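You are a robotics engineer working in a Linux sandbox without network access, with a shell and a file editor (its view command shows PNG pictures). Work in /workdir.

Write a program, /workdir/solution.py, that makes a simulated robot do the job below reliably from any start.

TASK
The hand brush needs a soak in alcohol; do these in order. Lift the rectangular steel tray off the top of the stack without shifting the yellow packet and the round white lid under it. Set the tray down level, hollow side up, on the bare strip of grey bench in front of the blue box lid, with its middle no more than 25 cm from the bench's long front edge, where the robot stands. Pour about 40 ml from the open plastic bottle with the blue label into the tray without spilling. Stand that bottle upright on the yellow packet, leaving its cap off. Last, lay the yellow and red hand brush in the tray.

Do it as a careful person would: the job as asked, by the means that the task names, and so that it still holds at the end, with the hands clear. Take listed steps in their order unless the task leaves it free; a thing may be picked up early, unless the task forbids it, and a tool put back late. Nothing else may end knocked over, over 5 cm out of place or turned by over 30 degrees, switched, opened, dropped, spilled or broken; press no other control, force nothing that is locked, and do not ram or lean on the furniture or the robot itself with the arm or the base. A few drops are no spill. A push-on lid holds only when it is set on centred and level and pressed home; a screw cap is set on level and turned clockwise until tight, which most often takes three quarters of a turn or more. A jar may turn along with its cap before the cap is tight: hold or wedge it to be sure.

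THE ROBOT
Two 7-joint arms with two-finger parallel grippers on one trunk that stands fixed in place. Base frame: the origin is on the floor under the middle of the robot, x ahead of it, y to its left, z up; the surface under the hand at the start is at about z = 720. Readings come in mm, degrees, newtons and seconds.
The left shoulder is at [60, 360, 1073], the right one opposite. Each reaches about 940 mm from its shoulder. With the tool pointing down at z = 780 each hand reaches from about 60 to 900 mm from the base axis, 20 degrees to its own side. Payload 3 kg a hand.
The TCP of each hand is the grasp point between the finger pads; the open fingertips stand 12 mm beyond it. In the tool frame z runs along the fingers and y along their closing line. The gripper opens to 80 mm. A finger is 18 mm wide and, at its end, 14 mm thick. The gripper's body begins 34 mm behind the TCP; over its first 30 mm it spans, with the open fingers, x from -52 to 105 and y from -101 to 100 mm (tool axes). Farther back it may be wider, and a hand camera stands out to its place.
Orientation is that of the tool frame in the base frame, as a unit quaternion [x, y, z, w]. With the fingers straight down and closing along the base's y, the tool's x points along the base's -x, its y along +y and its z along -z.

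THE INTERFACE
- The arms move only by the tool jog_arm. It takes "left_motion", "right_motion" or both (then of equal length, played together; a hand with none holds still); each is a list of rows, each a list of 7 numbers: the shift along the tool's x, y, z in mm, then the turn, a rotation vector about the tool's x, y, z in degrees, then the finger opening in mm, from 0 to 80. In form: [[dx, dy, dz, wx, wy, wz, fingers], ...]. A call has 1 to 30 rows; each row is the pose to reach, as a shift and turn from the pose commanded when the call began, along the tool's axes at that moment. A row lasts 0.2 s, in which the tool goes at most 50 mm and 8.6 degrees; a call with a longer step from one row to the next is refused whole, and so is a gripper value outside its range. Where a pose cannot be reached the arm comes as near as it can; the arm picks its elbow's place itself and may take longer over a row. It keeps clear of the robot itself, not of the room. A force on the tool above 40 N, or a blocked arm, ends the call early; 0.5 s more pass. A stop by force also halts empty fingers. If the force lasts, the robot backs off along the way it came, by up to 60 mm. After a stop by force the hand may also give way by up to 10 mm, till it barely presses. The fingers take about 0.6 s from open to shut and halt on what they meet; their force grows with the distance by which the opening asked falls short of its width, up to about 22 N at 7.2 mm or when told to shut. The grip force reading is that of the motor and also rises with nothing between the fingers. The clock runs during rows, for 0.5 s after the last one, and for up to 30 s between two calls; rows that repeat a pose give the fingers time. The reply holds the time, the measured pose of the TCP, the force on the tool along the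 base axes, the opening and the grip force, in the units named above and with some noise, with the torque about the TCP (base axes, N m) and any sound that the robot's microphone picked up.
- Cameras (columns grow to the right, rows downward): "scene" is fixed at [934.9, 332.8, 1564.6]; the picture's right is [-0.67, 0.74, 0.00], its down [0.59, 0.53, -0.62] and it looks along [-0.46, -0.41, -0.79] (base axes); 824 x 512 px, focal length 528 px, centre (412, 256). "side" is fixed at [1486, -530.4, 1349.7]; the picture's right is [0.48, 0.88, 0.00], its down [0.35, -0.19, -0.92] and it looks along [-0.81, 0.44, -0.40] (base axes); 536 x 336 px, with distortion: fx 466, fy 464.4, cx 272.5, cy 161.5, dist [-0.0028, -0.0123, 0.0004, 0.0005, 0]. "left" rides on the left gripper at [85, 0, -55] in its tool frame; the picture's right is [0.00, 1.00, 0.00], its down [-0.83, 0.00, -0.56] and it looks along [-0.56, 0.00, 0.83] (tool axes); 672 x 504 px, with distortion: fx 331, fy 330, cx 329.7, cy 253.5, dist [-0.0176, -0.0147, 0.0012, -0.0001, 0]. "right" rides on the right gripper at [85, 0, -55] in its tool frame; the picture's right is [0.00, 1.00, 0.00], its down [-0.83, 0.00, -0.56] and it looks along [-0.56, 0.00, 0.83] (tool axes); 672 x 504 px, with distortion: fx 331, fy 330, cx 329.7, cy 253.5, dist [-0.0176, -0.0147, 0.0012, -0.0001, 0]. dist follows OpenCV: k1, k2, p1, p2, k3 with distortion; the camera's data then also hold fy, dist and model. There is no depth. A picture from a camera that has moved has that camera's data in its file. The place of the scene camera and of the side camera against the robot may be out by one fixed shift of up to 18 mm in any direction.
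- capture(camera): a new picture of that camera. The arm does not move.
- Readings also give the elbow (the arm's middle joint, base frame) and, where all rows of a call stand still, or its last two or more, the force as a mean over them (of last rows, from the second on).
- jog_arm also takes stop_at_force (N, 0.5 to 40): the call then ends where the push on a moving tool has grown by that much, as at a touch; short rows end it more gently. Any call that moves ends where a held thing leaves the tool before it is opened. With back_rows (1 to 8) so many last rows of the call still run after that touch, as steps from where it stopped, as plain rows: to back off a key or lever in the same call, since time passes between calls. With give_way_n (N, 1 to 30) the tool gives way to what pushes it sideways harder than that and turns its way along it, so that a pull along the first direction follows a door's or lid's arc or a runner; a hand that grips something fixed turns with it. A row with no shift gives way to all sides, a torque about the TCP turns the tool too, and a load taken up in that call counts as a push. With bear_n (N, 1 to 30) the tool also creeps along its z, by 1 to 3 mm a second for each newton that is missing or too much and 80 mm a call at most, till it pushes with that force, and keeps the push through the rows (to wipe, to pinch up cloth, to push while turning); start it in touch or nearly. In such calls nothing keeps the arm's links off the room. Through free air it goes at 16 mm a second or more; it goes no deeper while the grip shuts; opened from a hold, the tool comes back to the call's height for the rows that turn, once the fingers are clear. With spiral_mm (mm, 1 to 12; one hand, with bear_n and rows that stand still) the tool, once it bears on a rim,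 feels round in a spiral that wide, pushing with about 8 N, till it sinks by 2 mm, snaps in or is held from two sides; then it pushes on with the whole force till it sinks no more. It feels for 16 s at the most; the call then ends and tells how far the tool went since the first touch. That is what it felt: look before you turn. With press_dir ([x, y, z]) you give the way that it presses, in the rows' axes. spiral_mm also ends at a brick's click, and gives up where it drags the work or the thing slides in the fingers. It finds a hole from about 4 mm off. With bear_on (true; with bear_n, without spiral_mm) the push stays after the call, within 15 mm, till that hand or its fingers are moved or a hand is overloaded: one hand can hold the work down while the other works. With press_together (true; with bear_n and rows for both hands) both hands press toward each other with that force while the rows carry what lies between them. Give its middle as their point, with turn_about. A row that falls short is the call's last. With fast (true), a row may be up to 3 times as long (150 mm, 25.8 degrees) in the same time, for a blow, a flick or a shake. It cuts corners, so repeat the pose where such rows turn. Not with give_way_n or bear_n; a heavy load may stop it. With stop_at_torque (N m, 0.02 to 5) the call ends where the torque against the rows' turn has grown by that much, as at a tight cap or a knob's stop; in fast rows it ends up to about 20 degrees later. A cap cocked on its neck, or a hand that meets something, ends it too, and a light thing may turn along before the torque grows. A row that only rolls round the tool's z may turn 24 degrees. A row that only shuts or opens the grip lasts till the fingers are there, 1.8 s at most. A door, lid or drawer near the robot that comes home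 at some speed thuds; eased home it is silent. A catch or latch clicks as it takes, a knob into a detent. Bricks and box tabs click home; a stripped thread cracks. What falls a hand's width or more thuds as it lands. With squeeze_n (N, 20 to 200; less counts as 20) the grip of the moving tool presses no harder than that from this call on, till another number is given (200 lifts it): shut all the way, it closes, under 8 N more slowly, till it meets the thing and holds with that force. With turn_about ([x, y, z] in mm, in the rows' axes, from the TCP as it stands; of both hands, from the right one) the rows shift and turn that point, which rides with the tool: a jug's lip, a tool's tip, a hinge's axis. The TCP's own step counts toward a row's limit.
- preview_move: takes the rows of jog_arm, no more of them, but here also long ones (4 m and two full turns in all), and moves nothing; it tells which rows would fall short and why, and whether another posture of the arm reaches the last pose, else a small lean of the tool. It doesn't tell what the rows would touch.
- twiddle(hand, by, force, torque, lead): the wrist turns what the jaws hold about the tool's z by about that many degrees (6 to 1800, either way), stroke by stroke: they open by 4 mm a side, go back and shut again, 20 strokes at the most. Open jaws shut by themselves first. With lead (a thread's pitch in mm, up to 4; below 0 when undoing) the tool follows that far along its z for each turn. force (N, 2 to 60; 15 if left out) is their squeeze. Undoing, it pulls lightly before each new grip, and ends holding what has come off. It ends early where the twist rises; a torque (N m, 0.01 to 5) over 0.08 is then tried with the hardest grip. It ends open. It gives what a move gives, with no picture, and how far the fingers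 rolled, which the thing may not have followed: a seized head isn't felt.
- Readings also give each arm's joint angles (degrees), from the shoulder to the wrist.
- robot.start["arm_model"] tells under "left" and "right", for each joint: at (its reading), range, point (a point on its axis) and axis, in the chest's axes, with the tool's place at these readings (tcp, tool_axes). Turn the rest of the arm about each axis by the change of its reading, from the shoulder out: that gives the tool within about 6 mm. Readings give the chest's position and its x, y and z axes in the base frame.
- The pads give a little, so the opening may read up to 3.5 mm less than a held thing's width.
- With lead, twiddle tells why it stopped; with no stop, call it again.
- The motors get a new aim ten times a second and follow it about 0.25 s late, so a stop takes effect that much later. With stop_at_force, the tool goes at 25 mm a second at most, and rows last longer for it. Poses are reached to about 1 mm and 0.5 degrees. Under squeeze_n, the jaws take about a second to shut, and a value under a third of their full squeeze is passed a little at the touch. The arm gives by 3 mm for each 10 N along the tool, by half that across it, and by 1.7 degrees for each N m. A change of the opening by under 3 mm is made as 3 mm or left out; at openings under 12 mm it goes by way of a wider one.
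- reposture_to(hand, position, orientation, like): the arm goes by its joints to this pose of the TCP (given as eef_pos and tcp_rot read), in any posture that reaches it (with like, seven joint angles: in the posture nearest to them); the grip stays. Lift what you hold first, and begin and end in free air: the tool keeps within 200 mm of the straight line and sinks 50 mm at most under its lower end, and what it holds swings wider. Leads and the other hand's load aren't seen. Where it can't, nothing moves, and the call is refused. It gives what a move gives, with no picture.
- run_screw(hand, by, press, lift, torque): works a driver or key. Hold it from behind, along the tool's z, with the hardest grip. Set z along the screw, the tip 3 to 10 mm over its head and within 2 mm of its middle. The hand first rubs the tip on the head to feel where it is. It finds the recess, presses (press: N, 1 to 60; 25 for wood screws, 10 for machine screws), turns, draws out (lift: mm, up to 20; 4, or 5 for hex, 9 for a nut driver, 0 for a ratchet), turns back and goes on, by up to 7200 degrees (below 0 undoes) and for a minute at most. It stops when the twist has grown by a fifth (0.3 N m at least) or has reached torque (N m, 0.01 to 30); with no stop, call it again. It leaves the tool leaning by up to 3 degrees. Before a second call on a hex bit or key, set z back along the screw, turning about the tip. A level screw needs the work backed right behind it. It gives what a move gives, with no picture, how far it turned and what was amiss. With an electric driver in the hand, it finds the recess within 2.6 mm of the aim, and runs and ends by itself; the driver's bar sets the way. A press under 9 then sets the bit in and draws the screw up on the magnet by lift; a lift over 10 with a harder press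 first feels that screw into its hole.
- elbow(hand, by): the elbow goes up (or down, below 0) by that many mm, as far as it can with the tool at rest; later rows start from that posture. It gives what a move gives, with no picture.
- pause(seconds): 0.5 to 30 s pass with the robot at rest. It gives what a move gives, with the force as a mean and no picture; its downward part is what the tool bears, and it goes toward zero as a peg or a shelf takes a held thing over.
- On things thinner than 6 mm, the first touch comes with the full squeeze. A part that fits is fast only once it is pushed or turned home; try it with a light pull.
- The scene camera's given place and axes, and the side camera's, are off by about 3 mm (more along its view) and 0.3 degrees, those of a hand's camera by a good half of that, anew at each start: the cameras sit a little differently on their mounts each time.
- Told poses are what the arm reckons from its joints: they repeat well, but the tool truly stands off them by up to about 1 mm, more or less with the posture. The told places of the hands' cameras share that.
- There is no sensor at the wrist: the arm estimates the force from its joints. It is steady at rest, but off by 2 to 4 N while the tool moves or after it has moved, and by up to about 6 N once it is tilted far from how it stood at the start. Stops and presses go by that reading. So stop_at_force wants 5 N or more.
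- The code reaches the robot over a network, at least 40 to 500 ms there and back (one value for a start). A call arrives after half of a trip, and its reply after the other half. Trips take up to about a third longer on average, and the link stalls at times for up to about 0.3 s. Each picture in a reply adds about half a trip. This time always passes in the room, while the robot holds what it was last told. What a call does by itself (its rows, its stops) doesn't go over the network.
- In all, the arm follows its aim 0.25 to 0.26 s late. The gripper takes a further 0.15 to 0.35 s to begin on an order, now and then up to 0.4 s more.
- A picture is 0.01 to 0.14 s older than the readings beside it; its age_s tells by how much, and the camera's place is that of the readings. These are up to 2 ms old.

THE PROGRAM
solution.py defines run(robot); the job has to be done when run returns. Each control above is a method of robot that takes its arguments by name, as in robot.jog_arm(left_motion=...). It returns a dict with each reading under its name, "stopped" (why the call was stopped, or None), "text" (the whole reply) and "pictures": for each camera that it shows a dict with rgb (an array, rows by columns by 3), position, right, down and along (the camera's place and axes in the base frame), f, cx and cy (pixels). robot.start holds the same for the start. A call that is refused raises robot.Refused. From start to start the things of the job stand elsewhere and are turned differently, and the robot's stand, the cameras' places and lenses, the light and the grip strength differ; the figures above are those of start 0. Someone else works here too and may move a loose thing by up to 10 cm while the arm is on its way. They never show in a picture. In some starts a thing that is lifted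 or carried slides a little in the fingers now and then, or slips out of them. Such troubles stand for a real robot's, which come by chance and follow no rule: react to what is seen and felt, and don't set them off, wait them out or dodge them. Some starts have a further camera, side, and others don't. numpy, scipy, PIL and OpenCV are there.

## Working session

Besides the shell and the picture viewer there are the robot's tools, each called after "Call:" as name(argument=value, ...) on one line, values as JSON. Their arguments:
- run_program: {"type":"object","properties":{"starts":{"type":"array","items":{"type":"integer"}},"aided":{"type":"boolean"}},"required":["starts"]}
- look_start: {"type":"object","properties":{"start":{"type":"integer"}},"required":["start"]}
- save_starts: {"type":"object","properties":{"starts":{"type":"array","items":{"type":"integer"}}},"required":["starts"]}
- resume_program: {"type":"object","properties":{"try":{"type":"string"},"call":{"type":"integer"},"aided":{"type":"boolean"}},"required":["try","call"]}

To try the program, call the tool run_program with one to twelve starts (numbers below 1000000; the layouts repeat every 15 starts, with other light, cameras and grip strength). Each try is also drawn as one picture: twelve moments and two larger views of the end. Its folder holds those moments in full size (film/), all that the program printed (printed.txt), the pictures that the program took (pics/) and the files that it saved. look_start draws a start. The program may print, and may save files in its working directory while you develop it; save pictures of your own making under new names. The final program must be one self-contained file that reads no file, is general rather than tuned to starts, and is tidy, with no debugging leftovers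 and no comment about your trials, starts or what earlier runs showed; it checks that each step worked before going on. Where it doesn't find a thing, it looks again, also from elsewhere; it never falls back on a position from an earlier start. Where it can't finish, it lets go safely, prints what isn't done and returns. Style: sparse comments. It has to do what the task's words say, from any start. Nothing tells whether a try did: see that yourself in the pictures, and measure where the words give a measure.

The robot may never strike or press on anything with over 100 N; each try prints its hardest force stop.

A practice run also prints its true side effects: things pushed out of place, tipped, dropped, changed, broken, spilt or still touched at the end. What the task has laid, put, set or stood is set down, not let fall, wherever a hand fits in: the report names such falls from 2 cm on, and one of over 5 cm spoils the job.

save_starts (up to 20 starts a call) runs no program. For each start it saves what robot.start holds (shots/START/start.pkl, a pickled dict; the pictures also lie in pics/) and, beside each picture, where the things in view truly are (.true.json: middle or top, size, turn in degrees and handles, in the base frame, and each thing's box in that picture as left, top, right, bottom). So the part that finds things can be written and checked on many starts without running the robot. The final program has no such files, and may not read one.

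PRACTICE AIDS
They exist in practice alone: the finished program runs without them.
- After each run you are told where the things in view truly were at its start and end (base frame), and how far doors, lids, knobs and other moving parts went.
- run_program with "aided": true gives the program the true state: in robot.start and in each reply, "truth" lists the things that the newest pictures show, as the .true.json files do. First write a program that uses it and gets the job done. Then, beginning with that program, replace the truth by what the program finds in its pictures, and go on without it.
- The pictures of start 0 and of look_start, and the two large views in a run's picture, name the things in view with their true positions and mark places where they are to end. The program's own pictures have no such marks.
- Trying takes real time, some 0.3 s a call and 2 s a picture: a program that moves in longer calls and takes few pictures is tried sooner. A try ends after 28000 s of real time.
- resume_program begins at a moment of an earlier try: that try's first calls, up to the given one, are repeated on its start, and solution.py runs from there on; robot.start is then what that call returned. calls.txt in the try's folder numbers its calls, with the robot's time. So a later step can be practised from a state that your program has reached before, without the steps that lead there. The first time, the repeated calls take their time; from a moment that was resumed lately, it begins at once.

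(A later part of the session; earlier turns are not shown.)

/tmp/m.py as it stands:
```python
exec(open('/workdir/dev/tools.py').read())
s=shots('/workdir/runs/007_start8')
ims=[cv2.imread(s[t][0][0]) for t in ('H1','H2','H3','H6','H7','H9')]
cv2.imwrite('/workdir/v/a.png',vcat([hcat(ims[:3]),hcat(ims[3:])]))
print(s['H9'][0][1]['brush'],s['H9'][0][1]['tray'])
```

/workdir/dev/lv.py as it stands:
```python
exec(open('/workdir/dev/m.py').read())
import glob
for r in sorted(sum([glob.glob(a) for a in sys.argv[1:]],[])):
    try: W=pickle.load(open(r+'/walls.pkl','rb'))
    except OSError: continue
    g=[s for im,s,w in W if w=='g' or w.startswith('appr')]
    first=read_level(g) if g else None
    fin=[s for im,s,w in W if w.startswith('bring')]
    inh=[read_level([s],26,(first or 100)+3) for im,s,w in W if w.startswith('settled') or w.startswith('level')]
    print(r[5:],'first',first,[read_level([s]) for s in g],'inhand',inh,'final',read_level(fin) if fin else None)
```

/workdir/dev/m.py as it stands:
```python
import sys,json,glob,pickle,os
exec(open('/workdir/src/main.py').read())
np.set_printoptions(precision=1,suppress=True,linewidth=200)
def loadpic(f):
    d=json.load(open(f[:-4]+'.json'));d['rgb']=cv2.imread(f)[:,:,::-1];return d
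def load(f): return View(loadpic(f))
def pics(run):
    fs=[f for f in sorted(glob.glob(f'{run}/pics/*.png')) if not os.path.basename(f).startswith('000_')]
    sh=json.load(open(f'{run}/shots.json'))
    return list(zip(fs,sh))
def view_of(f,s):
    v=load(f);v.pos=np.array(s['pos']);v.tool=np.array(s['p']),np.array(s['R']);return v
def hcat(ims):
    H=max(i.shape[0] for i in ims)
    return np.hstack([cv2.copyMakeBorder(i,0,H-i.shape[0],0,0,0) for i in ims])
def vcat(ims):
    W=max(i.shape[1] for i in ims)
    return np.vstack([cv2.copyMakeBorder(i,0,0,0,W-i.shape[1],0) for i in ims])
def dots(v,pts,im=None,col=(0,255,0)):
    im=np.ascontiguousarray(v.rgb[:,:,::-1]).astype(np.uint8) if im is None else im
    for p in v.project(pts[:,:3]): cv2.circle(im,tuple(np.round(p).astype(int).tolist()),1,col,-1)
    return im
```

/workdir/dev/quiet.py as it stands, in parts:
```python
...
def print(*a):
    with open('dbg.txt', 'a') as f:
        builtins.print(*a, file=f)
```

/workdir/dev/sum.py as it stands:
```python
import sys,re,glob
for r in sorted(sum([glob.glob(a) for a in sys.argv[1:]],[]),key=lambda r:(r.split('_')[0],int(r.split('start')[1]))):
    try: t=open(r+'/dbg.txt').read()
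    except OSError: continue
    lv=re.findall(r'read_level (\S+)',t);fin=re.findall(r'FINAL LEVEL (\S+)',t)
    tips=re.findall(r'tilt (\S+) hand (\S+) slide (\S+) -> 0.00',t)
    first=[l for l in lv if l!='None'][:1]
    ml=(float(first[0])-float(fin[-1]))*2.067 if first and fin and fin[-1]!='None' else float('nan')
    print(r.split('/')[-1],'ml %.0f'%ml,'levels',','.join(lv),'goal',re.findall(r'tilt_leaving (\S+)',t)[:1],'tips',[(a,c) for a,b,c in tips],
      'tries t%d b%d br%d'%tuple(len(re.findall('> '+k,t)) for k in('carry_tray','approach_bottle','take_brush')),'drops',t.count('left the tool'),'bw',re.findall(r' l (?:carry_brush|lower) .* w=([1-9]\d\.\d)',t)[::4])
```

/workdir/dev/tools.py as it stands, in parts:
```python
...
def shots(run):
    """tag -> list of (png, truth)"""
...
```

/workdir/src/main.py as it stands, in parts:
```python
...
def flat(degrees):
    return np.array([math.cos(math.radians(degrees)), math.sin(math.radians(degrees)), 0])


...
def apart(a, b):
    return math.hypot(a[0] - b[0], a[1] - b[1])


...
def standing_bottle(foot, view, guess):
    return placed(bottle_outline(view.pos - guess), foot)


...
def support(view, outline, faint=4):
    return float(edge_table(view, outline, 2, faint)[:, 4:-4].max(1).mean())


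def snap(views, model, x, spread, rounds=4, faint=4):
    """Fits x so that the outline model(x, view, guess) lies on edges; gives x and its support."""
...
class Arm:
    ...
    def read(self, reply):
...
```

```bash
cd /workdir && python3 dev/sum.py 'runs/014*' 'runs/015*'; python3 dev/lv.py 'runs/015*' | sed 's/np.float64//g; s/[()]//g'; grep -v -E "pic |fits" runs/015_start37/dbg.txt | cut -c1-150 | sed -n '30,130p'
```

```text
014_start30 ml 38 levels 57.00,36.75,38.75 goal ['87.92'] tips [('87.93', '0.27')] tries t1 b1 br1 drops 0 bw ['29.1', '29.1']
015_start31 ml 44 levels 62.25,40.00,41.00 goal ['86.73'] tips [('87.09', '0.29')] tries t1 b2 br1 drops 1 bw ['29.0', '29.0']
015_start32 ml 37 levels 61.75,42.75,43.75 goal ['86.84'] tips [('86.74', '0.08')] tries t1 b1 br1 drops 0 bw ['29.1', '29.1']
015_start33 ml 38 levels 66.00,65.25,46.50,47.50 goal ['85.90'] tips [('75.81', '-0.86'), ('85.95', '-0.94')] tries t1 b1 br2 drops 1 bw ['29.0', '22.8']
015_start34 ml 36 levels 78.00,61.25,60.75 goal ['83.30'] tips [('83.26', '-2.30')] tries t1 b3 br4 drops 3 bw ['29.2', '29.2', '29.2']
015_start35 ml 41 levels 74.25,53.50,54.25 goal ['84.10'] tips [('84.04', '-3.84')] tries t1 b1 br1 drops 0 bw ['29.4', '29.4']
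015_start36 ml 38 levels 61.25,41.00,43.00 goal ['86.95'] tips [('87.12', '0.12')] tries t1 b1 br2 drops 1 bw ['29.2', '28.6']
015_start37 ml 29 levels 64.00,63.00,44.50,55.50,None,48.25,48.00,48.25,48.25,50.00 goal ['86.34'] tips [('62.86', '4.18'), ('85.19', '7.44'), ('58.47', '18.36'), ('50.19', '18.63'), ('44.01', '24.36'), ('49.98', '24.29'), ('66.77', '23.96'), ('50.00', '24.47')] tries t1 b2 br0 drops 0 bw []
015_start38 ml 35 levels 62.75,44.50,46.00 goal ['86.62'] tips [('86.52', '0.11')] tries t1 b1 br1 drops 0 bw ['29.1', '29.1']
015_start39 ml 42 levels 71.50,49.50,51.00 goal ['84.70'] tips [('84.86', '-1.66')] tries t3 b1 br1 drops 2 bw ['29.1', '29.1']
015_start40 ml 39 levels 64.50,44.50,45.50 goal ['86.23'] tips [('86.06', '0.17')] tries t1 b1 br1 drops 0 bw ['29.5', '29.5']
015_start41 ml 44 levels 79.00,56.25,57.50 goal ['83.08'] tips [('83.30', '0.10')] tries t1 b1 br1 drops 0 bw ['29.2', '29.2']
015_start43 ml 40 levels 67.50,48.25,48.25 goal ['85.57'] tips [('85.54', '-0.12')] tries t1 b1 br1 drops 0 bw ['29.4', '29.4']
015_start31 first 62.75 [62.5, 63.0, 62.25, 62.25, 62.5, 63.0, 63.25, 62.25, 62.0, 62.75] inhand [61.25, 61.5, 39.75, 40.0] final 41.0
015_start32 first 61.75 [None, 62.0, 61.75, 61.25, 62.75] inhand [61.25, 61.25, 42.75, 42.5] final 43.75
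015_start33 first None [55.5, 62.5, 61.0, 60.5, 66.0] inhand [65.5, 65.5, 65.25, 65.25, 46.5, 46.5] final 47.5
015_start34 first 77.75 [76.75, 77.25, 78.25, 78.25, 77.5] inhand [79.0, 78.25, 61.25, 61.5] final 60.75
015_start35 first 74.5 [74.75, 74.25, 74.5, 74.25, 74.25] inhand [73.75, 73.75, 53.5, 53.5] final 54.25
015_start36 first 61.5 [None, 61.75, 61.5, 61.0, 61.5] inhand [60.75, 60.75, 41.0, 41.0] final 43.0
015_start37 first 64.5 [58.0, 65.25, 65.0, 60.25, 62.75] inhand [62.5, 62.5, 63.0, 63.0, 41.75, 44.5, 56.0, 54.5, None, None, 48.5, 48.25, 48.0, 48.0, 48.25, 48.25, 48.0, 48.5] final None
015_start38 first 63.0 [None, 63.0, 63.0, 62.75, 63.5] inhand [62.25, 62.25, 44.5, 44.25] final 46.0
015_start39 first 71.75 [72.5, 72.0, 71.5, 71.0, 71.75] inhand [70.75, 70.75, 49.5, 49.5] final 51.0
015_start40 first 65.0 [64.75, 60.0, 64.75, 57.75, 65.0] inhand [63.75, 63.75, 44.5, 44.5] final 45.5
015_start41 first 79.25 [None, 79.0, 79.0, 79.5, 79.25] inhand [78.5, 78.5, 56.25, 56.25] final 57.5
015_start43 first 67.75 [68.0, 67.5, 68.25, 68.0, 67.5] inhand [67.0, 66.75, 48.0, 48.5] final 48.25
  > find_tray ([403.21, 214.67, 736.89], R[-89.6, -0.1, 0.1])
  > find_packet [378.95, 0.18, 762.0]
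40 l watch_from [418, 365, 945] q=[22, -23, -25, 162, -14, 40, -81] w=79.8 
43 r approach_bottle [439, -174, 939] q=[-2, -5, 10, 163, 117, 65, 21] w=80.0 
    snap approach_bottle ([502.69, -38.58, 721.59], 0.46)
44 r approach_bottle [438, -175, 838] q=[-3, 18, 8, 156, 118, 70, 4] w=80.0 
    snap approach_bottle ([503.07, -38.51, 721.38], 0.41)
46 r approach_bottle [454, -140, 833] q=[0, 20, 11, 152, 124, 67, 4] w=80.0 
    snap approach_bottle ([502.72, -39.23, 721.95], 0.44)
47 r approach_bottle [476, -97, 812] q=[3, 27, 13, 145, 129, 65, 3] w=80.0 
    snap approach_bottle ([502.66, -40.27, 722.82], 0.43)
49 r approach_bottle [501, -42, 809] q=[7, 32, 16, 137, 134, 61, 3] w=80.0 
    snap approach_bottle ([502.63, -40.43, 722.97], 0.39)
53 r approach_bottle [437, -175, 938] q=[-2, -6, 10, 163, 116, 64, 21] w=80.0 
  > approach_bottle False
55 r travel [502, -324, 1018] q=[-17, 6, -4, 135, 66, 93, 36] w=80.0 
58 r travel [618, -280, 998] q=[-12, 34, 2, 95, 55, 107, 42] w=80.0 
  > find_bottle [501.51, -39.31, 721.2]
61 r approach_bottle [435, -179, 938] q=[-2, -5, 9, 163, 114, 65, 21] w=80.0 
    snap approach_bottle ([502.51, -39.47, 722.13], 0.49)
62 r approach_bottle [438, -178, 838] q=[-3, 18, 7, 156, 117, 70, 4] w=80.0 
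    snap approach_bottle ([502.94, -38.77, 721.55], 0.46)
64 r approach_bottle [455, -140, 833] q=[0, 20, 11, 152, 123, 68, 4] w=80.0 
    snap approach_bottle ([502.9, -39.16, 721.89], 0.46)
65 r approach_bottle [477, -97, 813] q=[4, 27, 13, 145, 129, 65, 3] w=80.0 
    snap approach_bottle ([502.52, -40.39, 722.9], 0.46)
67 r approach_bottle [501, -43, 808] q=[7, 32, 16, 137, 133, 61, 3] w=80.0 
    snap approach_bottle ([503.32, -39.65, 722.31], 0.43)
70 r set_fingers [501, -44, 808] q=[7, 32, 16, 137, 134, 61, 3] w=53.3 
  > approach_bottle True
    snap check ([0.27, -0.85, -0.93, 0.1, -0.21], 0.50)
71 r take_bottle [501, -44, 824] q=[7, 29, 16, 138, 134, 60, 5] w=54.6 
73 r take_bottle [503, -43, 871] q=[7, 21, 18, 141, 133, 57, 10] w=53.5 
  > find_tray ([404.0, 213.42, 735.78], R[-89.5, -0.2, -0.3])
  > watch_tray 1.47
77 r dose [420, 195, 871] q=[24, 45, 21, 101, 73, 66, 40] w=53.5 
    snap check ([-6.77, -0.38, 5.35, -2.33, -1.01], 0.18)
    snap check ([-19.1, -0.08, 4.02, 0.42, 0.71], 0.60)
78 r settled_signs [419, 196, 892] q=[24, 42, 21, 102, 72, 66, 41] w=53.5 
81 r pause [419, 196, 892] q=[24, 42, 21, 102, 72, 66, 41] w=53.5 
    snap check ([-19.17, -0.09, 4.11, 0.66, 0.74], 0.54)
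    snap check ([-19.09, -0.08, 4.05, 0.51, 0.77], 0.55)
  > read_level 64.00
  > tilt_leaving 86.34
    tilt 0.04 hand 15.58 slide 0.52 -> 50.34
85 r tip [435, 175, 842] q=[48, 35, 3, 106, 36, 39, 74] w=53.5 
    snap check ([-19.27, -0.12, 4.15, 0.89, 0.92], 0.46)
  > find_tray ([404.0, 213.64, 735.97], R[-89.5, -0.1, -0.3])
  > watch_tray 0.21
    tilt 50.10 hand 65.63 slide 0.52 -> 66.34
88 r tip [437, 172, 814] q=[60, 38, -7, 104, 20, 37, 90] w=53.5 
    snap check ([-20.18, -0.11, 1.05, 4.18, 0.65], 0.47)
  > drain False
    tilt 62.86 hand 82.05 slide 4.18 -> 0.00
92 r tip [419, 196, 892] q=[25, 41, 21, 102, 70, 64, 43] w=53.3 
    snap check ([-22.56, 0.14, -1.35, 6.44, 0.98], 0.56)
93 r settled_signs [418, 197, 894] q=[26, 40, 21, 103, 70, 61, 44] w=53.3 
96 r pause [418, 197, 894] q=[26, 40, 21, 103, 70, 61, 44] w=53.3 
    snap check ([-22.59, 0.16, -1.37, 6.5, 1.01], 0.55)
    snap check ([-22.64, 0.16, -1.35, 6.43, 1.05], 0.54)
  > read_level 63.00
    tilt 0.13 hand 21.59 slide 6.45 -> 50.34
100 r tip [434, 176, 841] q=[52, 35, 1, 106, 29, 39, 81] w=53.3 
    snap check ([-22.57, 0.13, -1.42, 6.52, 0.98], 0.49)
  > find_tray ([404.12, 213.92, 736.5], R[-89.6, 0.2, -0.3])
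  > watch_tray 0.31
    tilt 49.96 hand 71.42 slide 6.45 -> 66.34
103 r tip [436, 174, 814] q=[64, 39, -10, 103, 13, 39, 97] w=53.3 
    snap check ([-22.56, 0.15, -1.44, 6.56, 0.95], 0.44)
    tilt 66.69 hand 88.15 slide 6.45 -> 78.34
105 r tip [434, 175, 794] q=[72, 44, -17, 99, 4, 42, 107] w=53.3 
    snap check ([-22.7, 0.12, -1.44, 6.6, 0.94], 0.40)
    tilt 78.44 hand 99.90 slide 6.45 -> 81.84
107 r tip [436, 174, 788] q=[74, 45, -19, 98, 2, 43, 109] w=53.3 
    snap check ([-22.63, 0.12, -1.5, 6.7, 0.94], 0.37)
    tilt 81.58 hand 103.04 slide 6.45 -> 84.04
110 r tip [435, 176, 784] q=[76, 46, -20, 97, 0, 44, 112] w=53.3 
    snap check ([-22.72, 0.13, -1.5, 6.7, 0.96], 0.33)
    tilt 83.96 hand 105.42 slide 6.45 -> 85.64
112 r tip [435, 176, 781] q=[80, 49, -25, 96, 4, 46, 110] w=53.3 
    snap check ([-23.16, 0.13, -1.4, 7.7, 0.97], 0.34)
    tilt 85.66 hand 107.12 slide 6.45 -> 86.19
113 r tip [435, 176, 780] q=[80, 49, -25, 96, 3, 46, 110] w=53.3 
    snap check ([-22.86, 0.1, -1.49, 6.71, 0.95], 0.33)
    tilt 86.18 hand 107.64 slide 6.45 -> 86.34
114 r tip [435, 176, 780] q=[80, 49, -25, 96, 3, 46, 110] w=53.3 
    snap check ([-22.56, 0.61, -2.17, 7.44, 1.56], 0.29)
  > drain False
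    tilt 85.19 hand 107.64 slide 7.44 -> 0.00
120 r tip [417, 199, 893] q=[30, 39, 17, 103, 70, 62, 43] w=53.1 
    snap check ([-24.03, 0.02, -4.58, 10.61, 0.81], 0.56)
121 r settled_signs [416, 198, 893] q=[30, 38, 16, 104, 70, 61, 45] w=53.1 
123 r pause [417, 198, 893] q=[30, 38, 16, 103, 70, 61, 45] w=53.1 
    snap check ([-24.01, 0.0, -4.58, 10.61, 0.81], 0.59)
    snap check ([-23.89, 0.01, -4.59, 9.68, 0.84], 0.57)
  > read_level 44.50
    tilt -0.08 hand 25.07 slide 10.14 -> 50.34
127 r tip [433, 177, 841] q=[57, 35, -4, 105, 27, 39, 84] w=53.1 
    snap check ([-24.07, 0.01, -4.47, 10.63, 0.74], 0.47)
  > find_tray ([404.22, 213.83, 736.25], R[-89.5, 0.2, -0.4])
  > watch_tray 0.13
```

```bash
cd /workdir && grep -v -E "pic |fits" runs/015_start37/dbg.txt | cut -c1-130 | sed -n '130,260p' | grep -v -E "find_tray|watch_tray|pause"; grep -n "take_bottle" -A1 runs/015_start3[14]/dbg.txt | cut -c1-220; sed -n 1,5p runs/015_start37/calls.txt; grep -n -i -E "slip|slid|left the" runs/015_start37/calls.txt | head
```

```text
    tilt 50.31 hand 75.46 slide 10.14 -> 66.34
130 r tip [436, 175, 813] q=[69, 40, -14, 102, 12, 40, 99] w=53.1 
    snap check ([-27.27, -0.86, -11.09, 18.36, -0.27], 0.46)
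  > drain False
    tilt 58.47 hand 91.84 slide 18.36 -> 0.00
134 r tip [417, 199, 894] q=[34, 35, 14, 104, 64, 55, 52] w=52.9 
    snap check ([-27.13, -0.41, -10.57, 18.97, -1.31], 0.61)
136 r settled_signs [416, 197, 894] q=[34, 35, 14, 104, 64, 55, 53] w=52.9 
    snap check ([-27.14, -0.41, -10.53, 18.66, -1.28], 0.61)
    snap check ([-27.24, -0.38, -10.57, 19.56, -0.89], 0.58)
  > read_level 55.50
    tilt -0.37 hand 33.82 slide 19.19 -> 50.34
142 r tip [433, 177, 840] q=[63, 36, -9, 104, 17, 40, 96] w=52.9 
    snap check ([-27.32, -0.25, -11.33, 18.63, 0.51], 0.50)
  > drain False
    tilt 50.19 hand 83.84 slide 18.63 -> 0.00
146 r tip [416, 200, 894] q=[34, 35, 14, 104, 64, 55, 51] w=52.9 
    snap check ([-27.24, -0.31, -10.48, 18.25, 0.57], 0.71)
146 r settled_signs [417, 198, 893] q=[34, 35, 15, 104, 65, 55, 51] w=52.9 
    snap check ([-27.24, -0.3, -10.5, 18.22, 0.56], 0.71)
    snap check ([-27.29, -0.32, -10.47, 18.22, 0.57], 0.72)
  > read_level None
    tilt -0.04 hand 33.20 slide 18.23 -> 50.34
153 r tip [434, 178, 841] q=[62, 36, -9, 104, 18, 40, 93] w=52.9 
    snap check ([-33.39, -0.32, -11.62, 24.36, -0.55], 0.40)
  > drain False
    tilt 44.01 hand 83.39 slide 24.36 -> 0.00
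156 r tip [416, 199, 898] q=[37, 33, 13, 105, 59, 52, 57] w=52.9 
    snap check ([-30.42, -0.37, -14.36, 24.15, 0.31], 0.48)
157 r settled_signs [416, 199, 894] q=[36, 34, 13, 105, 60, 52, 55] w=52.9 
    snap check ([-30.4, -0.36, -14.32, 24.06, 0.35], 0.50)
    snap check ([-30.45, -0.37, -14.3, 24.07, 0.35], 0.52)
  > read_level 48.25
    tilt 0.13 hand 39.23 slide 24.09 -> 50.34
164 r tip [433, 178, 840] q=[66, 36, -12, 103, 12, 42, 100] w=52.9 
    snap check ([-33.39, -0.26, -11.66, 24.29, -0.59], 0.41)
  > drain False
    tilt 49.98 hand 89.28 slide 24.29 -> 0.00
167 r tip [416, 198, 898] q=[36, 33, 14, 105, 59, 52, 56] w=52.9 
    snap check ([-30.47, -0.38, -14.39, 24.17, 0.29], 0.50)
168 r settled_signs [416, 199, 894] q=[36, 34, 14, 105, 60, 52, 56] w=52.9 
    snap check ([-30.43, -0.36, -14.39, 24.12, 0.35], 0.50)
    snap check ([-30.45, -0.37, -14.38, 24.14, 0.32], 0.49)
  > read_level 48.00
    tilt -0.17 hand 38.98 slide 24.14 -> 50.34
174 r tip [433, 178, 841] q=[66, 36, -11, 103, 11, 41, 100] w=52.9 
    snap check ([-30.47, -0.38, -14.36, 23.41, 0.16], 0.43)
    tilt 50.24 hand 89.39 slide 24.14 -> 66.34
178 r tip [435, 176, 811] q=[75, 43, -20, 98, -2, 47, 112] w=52.9 
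    snap check ([-34.2, -0.62, -11.0, 23.96, 0.26], 0.41)
  > drain False
    tilt 66.77 hand 105.74 slide 23.96 -> 0.00
182 r tip [418, 199, 900] q=[36, 33, 13, 105, 60, 52, 56] w=52.9 
    snap check ([-30.53, -0.37, -14.45, 24.32, 0.33], 0.52)
183 r settled_signs [416, 200, 894] q=[36, 34, 13, 105, 60, 52, 55] w=52.9 
    snap check ([-30.49, -0.37, -14.48, 24.29, 0.29], 0.52)
    snap check ([-30.46, -0.35, -14.5, 24.32, 0.38], 0.50)
  > read_level 48.25
    tilt -0.20 hand 39.12 slide 24.31 -> 50.34
190 r tip [433, 178, 841] q=[66, 36, -12, 103, 11, 42, 100] w=52.9 
    snap check ([-33.53, -0.31, -11.79, 24.47, -0.72], 0.36)
  > drain False
    tilt 50.00 hand 89.49 slide 24.47 -> 0.00
193 r tip [416, 199, 897] q=[36, 34, 14, 105, 58, 52, 57] w=52.9 
    snap check ([-30.5, -0.36, -14.52, 24.31, 0.34], 0.52)
194 r settled_signs [416, 199, 894] q=[36, 34, 14, 105, 60, 51, 55] w=52.9 
    snap check ([-30.48, -0.37, -14.53, 24.36, 0.29], 0.50)
    snap check ([-30.52, -0.37, -14.51, 24.42, 0.37], 0.51)
  > read_level 48.25
200 r carry_bottle [504, -39, 894] q=[19, 15, 9, 133, 86, 42, 43] w=52.1 
    snap check ([-36.54, 0.11, -11.78, 26.99, 1.01], 0.53)
202 r set_bottle_down [504, -41, 843] q=[22, 22, 7, 131, 90, 38, 38] w=52.1 
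    snap check ([-36.46, 0.11, -11.75, 25.86, 1.1], 0.49)
204 r lower [504, -40, 837] q=[22, 23, 7, 131, 90, 38, 36] w=52.1 stopped in row 6 (right hand): the force on the tool changed by 
206 r set_fingers [504, -40, 837] q=[22, 23, 7, 131, 90, 38, 36] w=80.0 
207 r set_bottle_down [503, -100, 842] q=[18, 19, 4, 135, 86, 43, 34] w=80.0 
209 r set_bottle_down [504, -150, 862] q=[14, 14, 0, 139, 80, 47, 35] w=80.0 
210 r set_bottle_down [503, -190, 867] q=[11, 12, -2, 141, 76, 50, 35] w=80.0 
  > read_level 50.00
FINAL LEVEL 50.0
runs/015_start31/dbg.txt:65:62 r take_bottle [386, -78, 823] q=[3, 26, 14, 145, 92, 68, 10] w=53.1 
runs/015_start31/dbg.txt:66:64 r take_bottle [386, -78, 874] q=[2, 15, 15, 149, 92, 69, 16] w=27.2 stopped in row 5 (right hand): the held thing left the tool; the commanded pose is now the
runs/015_start31/dbg.txt-67-66 r pause [386, -78, 874] q=[2, 15, 15, 149, 92, 69, 16] w=27.2 
--
runs/015_start31/dbg.txt:97:92 r take_bottle [384, -78, 823] q=[0, 26, 16, 145, 91, 67, 10] w=52.4 
runs/015_start31/dbg.txt:98:94 r take_bottle [383, -78, 874] q=[0, 16, 17, 149, 90, 69, 16] w=52.4 
runs/015_start31/dbg.txt-99-    pic 26 left
--
runs/015_start34/dbg.txt:109:78 r take_bottle [420, -234, 823] q=[-12, 24, 3, 148, 83, 75, 8] w=53.2 
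runs/015_start34/dbg.txt:110:80 r take_bottle [420, -234, 875] q=[-12, 13, 3, 152, 82, 76, 15] w=53.2 
runs/015_start34/dbg.txt-111-    pic 30 left
1 2.3 s reposture_to
2 4.4 s reposture_to
3 4.5 s capture
4 4.6 s capture
5 5.8 s reposture_to
```

```bash
cd /workdir && for s in 31 33 34 36 39; do echo == $s; grep -v -E "pic |fits|snap check|tilt " runs/015_start$s/dbg.txt | cut -c1-140 | grep -B3 -A7 -E "left the tool|approach_bottle False|take_brush None" | grep -v "^--" | cut -c1-125 | sed 's/q=\[[^]]*\]//; s/stopped in row/ROW/; s/(.* hand): the//'; done
```

```text
== 31
60 r set_fingers [387, -78, 808]  w=53.1 
  > approach_bottle True
62 r take_bottle [386, -78, 823]  w=53.1 
64 r take_bottle [386, -78, 874]  w=27.2 ROW 5  held thing left the
66 r pause [386, -78, 874]  w=27.2 
67 r shed [386, -78, 874]  w=27.2 ROW 2  force on the tool changed 
69 r set_fingers [386, -78, 874]  w=79.7 
71 r with_bottle [386, -78, 1004]  w=79.7 
73 r travel [386, -359, 1015]  w=79.7 
76 r travel [502, -314, 995]  w=79.7 
  > find_bottle [382.05, -72.98, 717.88]
== 33
  > take_brush ([810.31, 90.89, 742.0], [0.3, -0.95, -0.0])
152 l carry_brush [819, 62, 761]  w=29.0 
153 l carry_brush [800, 66, 838]  w=29.0 
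156 l carry_brush [519, 185, 836]  w=0.3 ROW 13  held thing left 
158 l pause [519, 185, 836]  w=0.0 
160 l set_fingers [519, 185, 836]  w=44.2 
161 l withdraw [512, 190, 875]  w=44.2 
162 l withdraw [538, 189, 900]  w=44.2 
165 l travel [484, 170, 925]  w=44.2 
  > find_brush ([555.94, 225.96, 742.0], [-0.24, -0.97, -0.0])
168 l take_brush [549, 194, 857]  w=79.9 
== 34
44 r approach_bottle [415, -294, 813]  w=80.0 
    snap approach_bottle ([420.41, -231.0, 718.96], 0.30)
48 r approach_bottle [406, -385, 937]  w=80.0 
  > approach_bottle False
49 r travel [420, -516, 1014]  w=80.0 
51 r travel [535, -470, 994]  w=80.0 
  > find_bottle [418.91, -228.98, 717.17]
53 r approach_bottle [406, -382, 937]  w=80.0 
    snap approach_bottle ([419.25, -231.89, 719.52], 0.33)
54 r approach_bottle [407, -382, 839]  w=80.0 
    snap approach_bottle ([420.03, -230.86, 718.42], 0.34)
59 r approach_bottle [420, -235, 808]  w=80.0 
    snap approach_bottle ([420.05, -231.02, 719.23], 0.28)
63 r approach_bottle [407, -382, 937]  w=80.0 
  > approach_bottle False
65 r travel [420, -516, 1014]  w=80.0 
66 r travel [535, -470, 994]  w=80.0 
  > find_bottle [418.43, -228.7, 718.41]
69 r approach_bottle [406, -381, 938]  w=80.0 
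    snap approach_bottle ([418.92, -232.39, 720.01], 0.34)
70 r approach_bottle [407, -381, 838]  w=80.0 
    snap approach_bottle ([420.09, -230.84, 718.44], 0.33)
151 l set_fingers [817, 112, 740]  w=29.2 
  > take_brush ([807.99, 141.79, 742.0], [0.3, -0.95, -0.0])
152 l carry_brush [817, 111, 760]  w=29.2 
154 l carry_brush [799, 116, 837]  w=2.8 ROW 6  held thing left the
155 l pause [799, 116, 837]  w=0.0 
157 l set_fingers [799, 116, 837]  w=43.6 
158 l withdraw [789, 119, 876]  w=43.6 
160 l withdraw [814, 118, 900]  w=43.6 
162 l travel [764, 101, 924]  w=43.6 
  > find_brush ([789.9, 158.3, 742.0], [0.41, -0.91, 0.0])
164 l take_brush [775, 132, 859]  w=79.6 
170 l set_fingers [804, 130, 741]  w=29.2 
  > take_brush ([791.38, 159.23, 742.0], [0.41, -0.91, 0.0])
171 l carry_brush [803, 130, 761]  w=29.2 
173 l carry_brush [784, 133, 837]  w=0.0 ROW 6  held thing left the
175 l pause [784, 133, 838]  w=0.0 
176 l set_fingers [784, 133, 838]  w=44.0 
178 l withdraw [775, 134, 876]  w=44.0 
179 l withdraw [800, 134, 900]  w=44.0 
181 l travel [750, 117, 925]  w=44.0 
  > find_brush ([776.31, 144.58, 742.0], [0.52, -0.86, 0.0])
183 l take_brush [764, 117, 858]  w=80.0 
  > take_brush ([778.22, 145.07, 742.0], [0.52, -0.85, 0.0])
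190 l carry_brush [794, 118, 760]  w=29.2 
192 l carry_brush [774, 118, 838]  w=29.2 
194 l carry_brush [602, 194, 838]  w=0.0 ROW 8  held thing left t
196 l pause [603, 194, 838]  w=0.0 
198 l set_fingers [603, 194, 838]  w=43.6 
199 l withdraw [595, 198, 878]  w=43.6 
200 l withdraw [620, 197, 900]  w=43.6 
202 l travel [568, 179, 925]  w=43.6 
  > find_brush ([633.03, 229.14, 742.0], [0.54, -0.84, 0.0])
205 l take_brush [621, 201, 858]  w=79.6 
== 36
133 l take_brush [822, 61, 741]  w=41.9 
135 l set_fingers [821, 61, 741]  w=29.2 
  > take_brush ([811.9, 90.76, 742.0], [0.3, -0.95, -0.0])
137 l carry_brush [822, 61, 761]  w=0.0 ROW 4  held thing left the
138 l pause [822, 61, 761]  w=0.0 
140 l set_fingers [822, 61, 761]  w=44.4 
142 l withdraw [812, 62, 799]  w=44.4 
143 l withdraw [837, 63, 901]  w=44.4 
145 l travel [787, 46, 926]  w=44.4 
  > find_brush ([821.98, 92.75, 742.0], [0.13, -0.99, -0.0])
149 l take_brush [800, 73, 856]  w=80.0 
== 39
25 l set_fingers [387, 49, 782]  w=2.6 
26 l carry_tray [386, 50, 808]  w=2.6 
29 l carry_tray [410, 266, 810]  w=2.2 
32 l carry_tray [411, 267, 755]  w=0.0 ROW 6  held thing left t
  > carry_tray False
33 l set_fingers [411, 267, 755]  w=24.0 
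35 l withdraw [405, 266, 794]  w=24.0 
37 l withdraw [430, 267, 900]  w=24.0 
39 l locate_tray [453, 268, 939]  w=80.0 
  > find_tray ([453.68, 267.54, 736.86], R[-90.2, -0.3, 1.0])
    snap shift_tray ([382.5, -300.82, 712.83], 0.44)
  > find_tray ([453.45, 267.45, 737.35], R[-90.5, 0.0, 0.7])
46 l carry_tray [411, 268, 738]  w=26.6 
48 l set_fingers [411, 268, 739]  w=2.6 
50 l carry_tray [411, 268, 776]  w=0.0 ROW 7  held thing left the t
  > carry_tray False
51 l set_fingers [410, 268, 776]  w=24.0 
53 l withdraw [404, 268, 815]  w=24.0 
55 l withdraw [429, 268, 900]  w=24.0 
57 l locate_tray [454, 269, 940]  w=80.0 
  > find_tray ([453.36, 268.41, 735.88], R[-90.3, -0.3, 0.5])
    snap shift_tray ([383.21, -301.68, 713.71], 0.46)
```

```bash
cd /workdir && ls runs/015_start34/pics | head -100 | tr '\n' ' '; python3 -c "
import json
S=json.load(open('runs/015_start34/shots.json'))
for i,s in enumerate(S): print(i+1,s['hand'][0],s['who'][0],end='; ')
"; cat dev/m.py
```

```text
000_left.json 000_left.png 000_right.json 000_right.png 000_scene.json 000_scene.png 000_side.json 000_side.png 003_left.json 003_left.png 004_right.json 004_right.png 008_left.json 008_left.png 009_right.json 009_right.png 012_left.json 012_left.png 013_right.json 013_right.png 015_left.json 015_left.png 023_left.json 023_left.png 031_left.json 031_left.png 035_right.json 035_right.png 037_right.json 037_right.png 039_right.json 039_right.png 041_right.json 041_right.png 045_right.json 045_right.png 047_right.json 047_right.png 050_right.json 050_right.png 052_right.json 052_right.png 054_right.json 054_right.png 056_right.json 056_right.png 059_right.json 059_right.png 063_right.json 063_right.png 065_right.json 065_right.png 067_right.json 067_right.png 070_right.json 070_right.png 072_right.json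 072_right.png 074_right.json 074_right.png 076_right.json 076_right.png 079_right.json 079_right.png 080_right.json 080_right.png 083_left.json 083_left.png 086_right.json 086_right.png 089_right.json 089_right.png 090_right.json 090_right.png 093_right.json 093_right.png 094_left.json 094_left.png 096_right.json 096_right.png 099_right.json 099_right.png 101_right.json 101_right.png 103_right.json 103_right.png 106_right.json 106_right.png 108_right.json 108_right.png 111_right.json 111_right.png 113_right.json 113_right.png 117_right.json 117_right.png 118_right.json 118_right.png 120_left.json 120_left.png 1 l survey; 2 r survey; 3 l survey; 4 r survey; 5 l locate_tray; 6 r shift_tray; 7 l carry_tray; 8 l _lower2; 9 l locate_tray; 10 r approach_bottle; 11 r approach_bottle; 12 r approach_bottle; 13 r approach_bottle; 14 r locate_bottle; 15 r locate_bottle; 16 r approach_bottle; 17 r approach_bottle; 18 r approach_bottle; 19 r approach_bottle; 20 r approach_bottle; 21 r locate_bottle; 22 r locate_bottle; 23 r approach_bottle; 24 r approach_bottle; 25 r approach_bottle; 26 r approach_bottle; 27 r approach_bottle; 28 r __init__; 29 r check; 30 l watch_tray; 31 r check; 32 r check; 33 r check; 34 r check; 35 l watch_tray; 36 r check; 37 r check; 38 r check; 39 r check; 40 r check; 41 r check; 42 r check; 43 r check; 44 r check; 45 r check; 46 l bring_to_packet; 47 r check; 48 r check; 49 r set_bottle_down; 50 r set_bottle_down; 51 r set_bottle_down; 52 l watch_tray; 53 l locate_brush; 54 l locate_brush; 55 l take_brush; 56 l take_brush; 57 l locate_brush; 58 l take_brush; 59 l take_brush; 60 l locate_brush; 61 l take_brush; 62 l take_brush; 63 l locate_brush; 64 l take_brush; 65 l take_brush; 66 l _lower2; 67 l brush_in_tray; import sys,json,glob,pickle,os
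exec(open('/workdir/src/main.py').read())
np.set_printoptions(precision=1,suppress=True,linewidth=200)
def loadpic(f):
    d=json.load(open(f[:-4]+'.json'));d['rgb']=cv2.imread(f)[:,:,::-1];return d
def load(f): return View(loadpic(f))
def pics(run):
    fs=[f for f in sorted(glob.glob(f'{run}/pics/*.png')) if not os.path.basename(f).startswith('000_')]
    sh=json.load(open(f'{run}/shots.json'))
    return list(zip(fs,sh))
def view_of(f,s):
    v=load(f);v.pos=np.array(s['pos']);v.tool=np.array(s['p']),np.array(s['R']);return v
def hcat(ims):
    H=max(i.shape[0] for i in ims)
    return np.hstack([cv2.copyMakeBorder(i,0,H-i.shape[0],0,0,0) for i in ims])
def vcat(ims):
    W=max(i.shape[1] for i in ims)
    return np.vstack([cv2.copyMakeBorder(i,0,0,0,W-i.shape[1],0) for i in ims])
def dots(v,pts,im=None,col=(0,255,0)):
    im=np.ascontiguousarray(v.rgb[:,:,::-1]).astype(np.uint8) if im is None else im
    for p in v.project(pts[:,:3]): cv2.circle(im,tuple(np.round(p).astype(int).tolist()),1,col,-1)
    return im
```

View /workdir/start0/pics/000_scene.png

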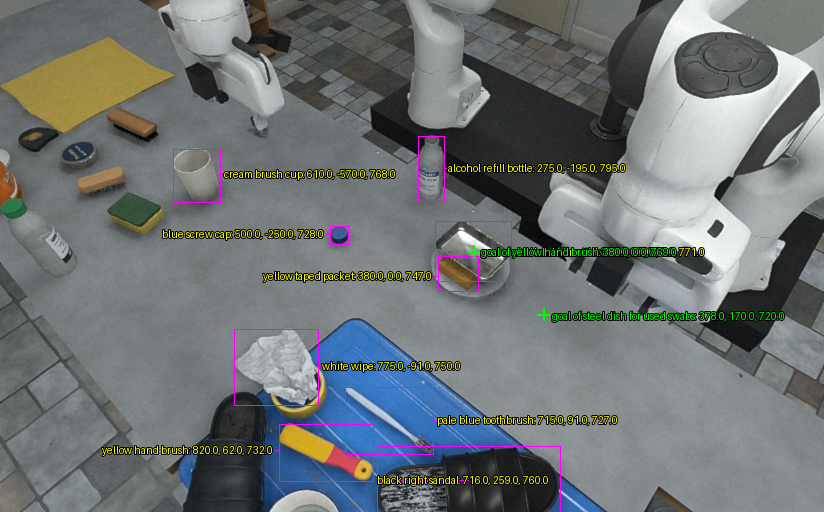

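```bash
cd /workdir && cat > dev/appr.py <<'E'
exec(open('/workdir/dev/m.py').read())
import re
rng=np.random.default_rng(1)
for r in sorted(sum([glob.glob(a) for a in sys.argv[1:]],[])):
    P=[(f,s) for f,s in pics(r) if s['who'][0]=='approach_bottle'][-5:]
    t=open(r+'/dbg.txt').read()
    foot=np.array(eval(re.findall(r'snap approach_bottle \((\[.*?\])',t)[-1]))
    V=[view_of(*p) for p in P]
    sup=[support(v,standing_bottle(foot,v,foot)) for v in V]
    own=[snap([v],standing_bottle,foot,[3,3,1]) for v in V]
    off=[]
    for v in V:
        o=[]
        for k in range(4):
            f0=foot+rng.uniform(25,90)*flat(rng.uniform(0,360))
            o.append(support(v,standing_bottle(f0,v,f0)))
        off.append(max(o))
    print(r[5:],'joint',np.round(sup,2).tolist(),'own',[round(float(o[1]),2) for o in own],'shift',[round(apart(o[0],foot),1) for o in own],'off',np.round(off,2).tolist())
E
python3 dev/appr.py 'runs/015*' 'runs/013*'
```

```text
013_start20 joint [0.32, 0.43, 0.4, 0.44, 0.48] own [0.39, 0.45, 0.43, 0.45, 0.5] shift [6.2, 3.9, 1.9, 0.2, 0.2] off [0.06, 0.07, 0.08, 0.06, 0.05]
013_start21 joint [0.29, 0.45, 0.42, 0.41, 0.24] own [0.34, 0.45, 0.41, 0.41, 0.42] shift [1.0, 0.4, 0.2, 0.2, 0.6] off [0.07, 0.07, 0.06, 0.07, 0.04]
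013_start22 joint [0.42, 0.4, 0.44, 0.46, 0.4] own [0.44, 0.43, 0.48, 0.5, 0.42] shift [1.1, 0.6, 0.6, 0.5, 0.0] off [0.08, 0.05, 0.07, 0.06, 0.04]
013_start24 joint [0.29, 0.33, 0.34, 0.43, 0.32] own [0.37, 0.39, 0.39, 0.43, 0.42] shift [4.8, 2.9, 0.4, 0.0, 0.2] off [0.06, 0.07, 0.07, 0.07, 0.05]
013_start26 joint [0.41, 0.38, 0.52, 0.43, 0.51] own [0.43, 0.42, 0.51, 0.51, 0.52] shift [2.2, 0.8, 2.0, 1.4, 0.1] off [0.05, 0.06, 0.08, 0.07, 0.05]
013_start27 joint [0.32, 0.41, 0.43, 0.43, 0.25] own [0.35, 0.42, 0.43, 0.41, 0.54] shift [0.7, 0.9, 0.1, 0.4, 0.7] off [0.05, 0.11, 0.09, 0.06, 0.05]
013_start29 joint [0.38, 0.45, 0.43, 0.46, 0.5] own [0.39, 0.5, 0.41, 0.44, 0.49] shift [0.7, 3.0, 0.3, 0.6, 0.1] off [0.04, 0.14, 0.09, 0.07, 0.04]
015_start31 joint [0.39, 0.31, 0.45, 0.45, 0.4] own [0.42, 0.48, 0.47, 0.44, 0.4] shift [4.0, 6.1, 0.2, 0.3, 0.0] off [0.08, 0.07, 0.06, 0.09, 0.06]
015_start32 joint [0.29, 0.43, 0.39, 0.37, 0.47] own [0.41, 0.41, 0.42, 0.45, 0.49] shift [4.1, 0.6, 0.9, 1.3, 0.1] off [0.04, 0.06, 0.11, 0.08, 0.07]
015_start33 joint [0.39, 0.39, 0.4, 0.43, 0.45] own [0.42, 0.42, 0.41, 0.43, 0.5] shift [0.6, 2.6, 0.8, 0.3, 0.1] off [0.06, 0.08, 0.05, 0.06, 0.04]
015_start34 joint [0.26, 0.31, 0.34, 0.36, 0.24] own [0.32, 0.33, 0.36, 0.39, 0.28] shift [3.2, 1.5, 2.0, 1.1, 0.3] off [0.06, 0.07, 0.06, 0.07, 0.06]
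015_start35 joint [0.41, 0.43, 0.49, 0.5, 0.49] own [0.42, 0.45, 0.48, 0.49, 0.48] shift [1.6, 0.2, 1.0, 1.0, 0.1] off [0.06, 0.06, 0.05, 0.06, 0.13]
015_start36 joint [0.38, 0.51, 0.5, 0.47, 0.43] own [0.36, 0.5, 0.52, 0.47, 0.44] shift [0.8, 1.4, 1.1, 0.3, 0.0] off [0.05, 0.06, 0.11, 0.09, 0.06]
015_start37 joint [0.38, 0.54, 0.45, 0.49, 0.31] own [0.49, 0.42, 0.44, 0.52, 0.35] shift [1.0, 2.3, 1.8, 0.1, 0.9] off [0.08, 0.09, 0.04, 0.05, 0.06]
015_start38 joint [0.41, 0.43, 0.46, 0.46, 0.42] own [0.42, 0.43, 0.47, 0.46, 0.57] shift [0.4, 3.3, 0.1, 0.4, 0.3] off [0.07, 0.06, 0.06, 0.06, 0.04]
015_start39 joint [0.34, 0.3, 0.44, 0.44, 0.45] own [0.4, 0.45, 0.47, 0.46, 0.45] shift [1.3, 0.6, 0.4, 0.6, 0.1] off [0.04, 0.06, 0.06, 0.07, 0.05]
015_start40 joint [0.33, 0.34, 0.34, 0.39, 0.41] own [0.41, 0.46, 0.45, 0.38, 0.48] shift [5.5, 6.1, 4.1, 2.9, 0.3] off [0.07, 0.1, 0.08, 0.06, 0.06]
015_start41 joint [0.31, 0.48, 0.44, 0.45, 0.39] own [0.36, 0.46, 0.47, 0.47, 0.43] shift [3.1, 2.2, 1.5, 0.7, 0.2] off [0.07, 0.06, 0.09, 0.05, 0.05]
015_start43 joint [0.31, 0.34, 0.35, 0.35, 0.44] own [0.37, 0.39, 0.39, 0.38, 0.45] shift [6.8, 3.2, 0.5, 0.4, 0.1] off [0.07, 0.07, 0.09, 0.06, 0.07]
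```

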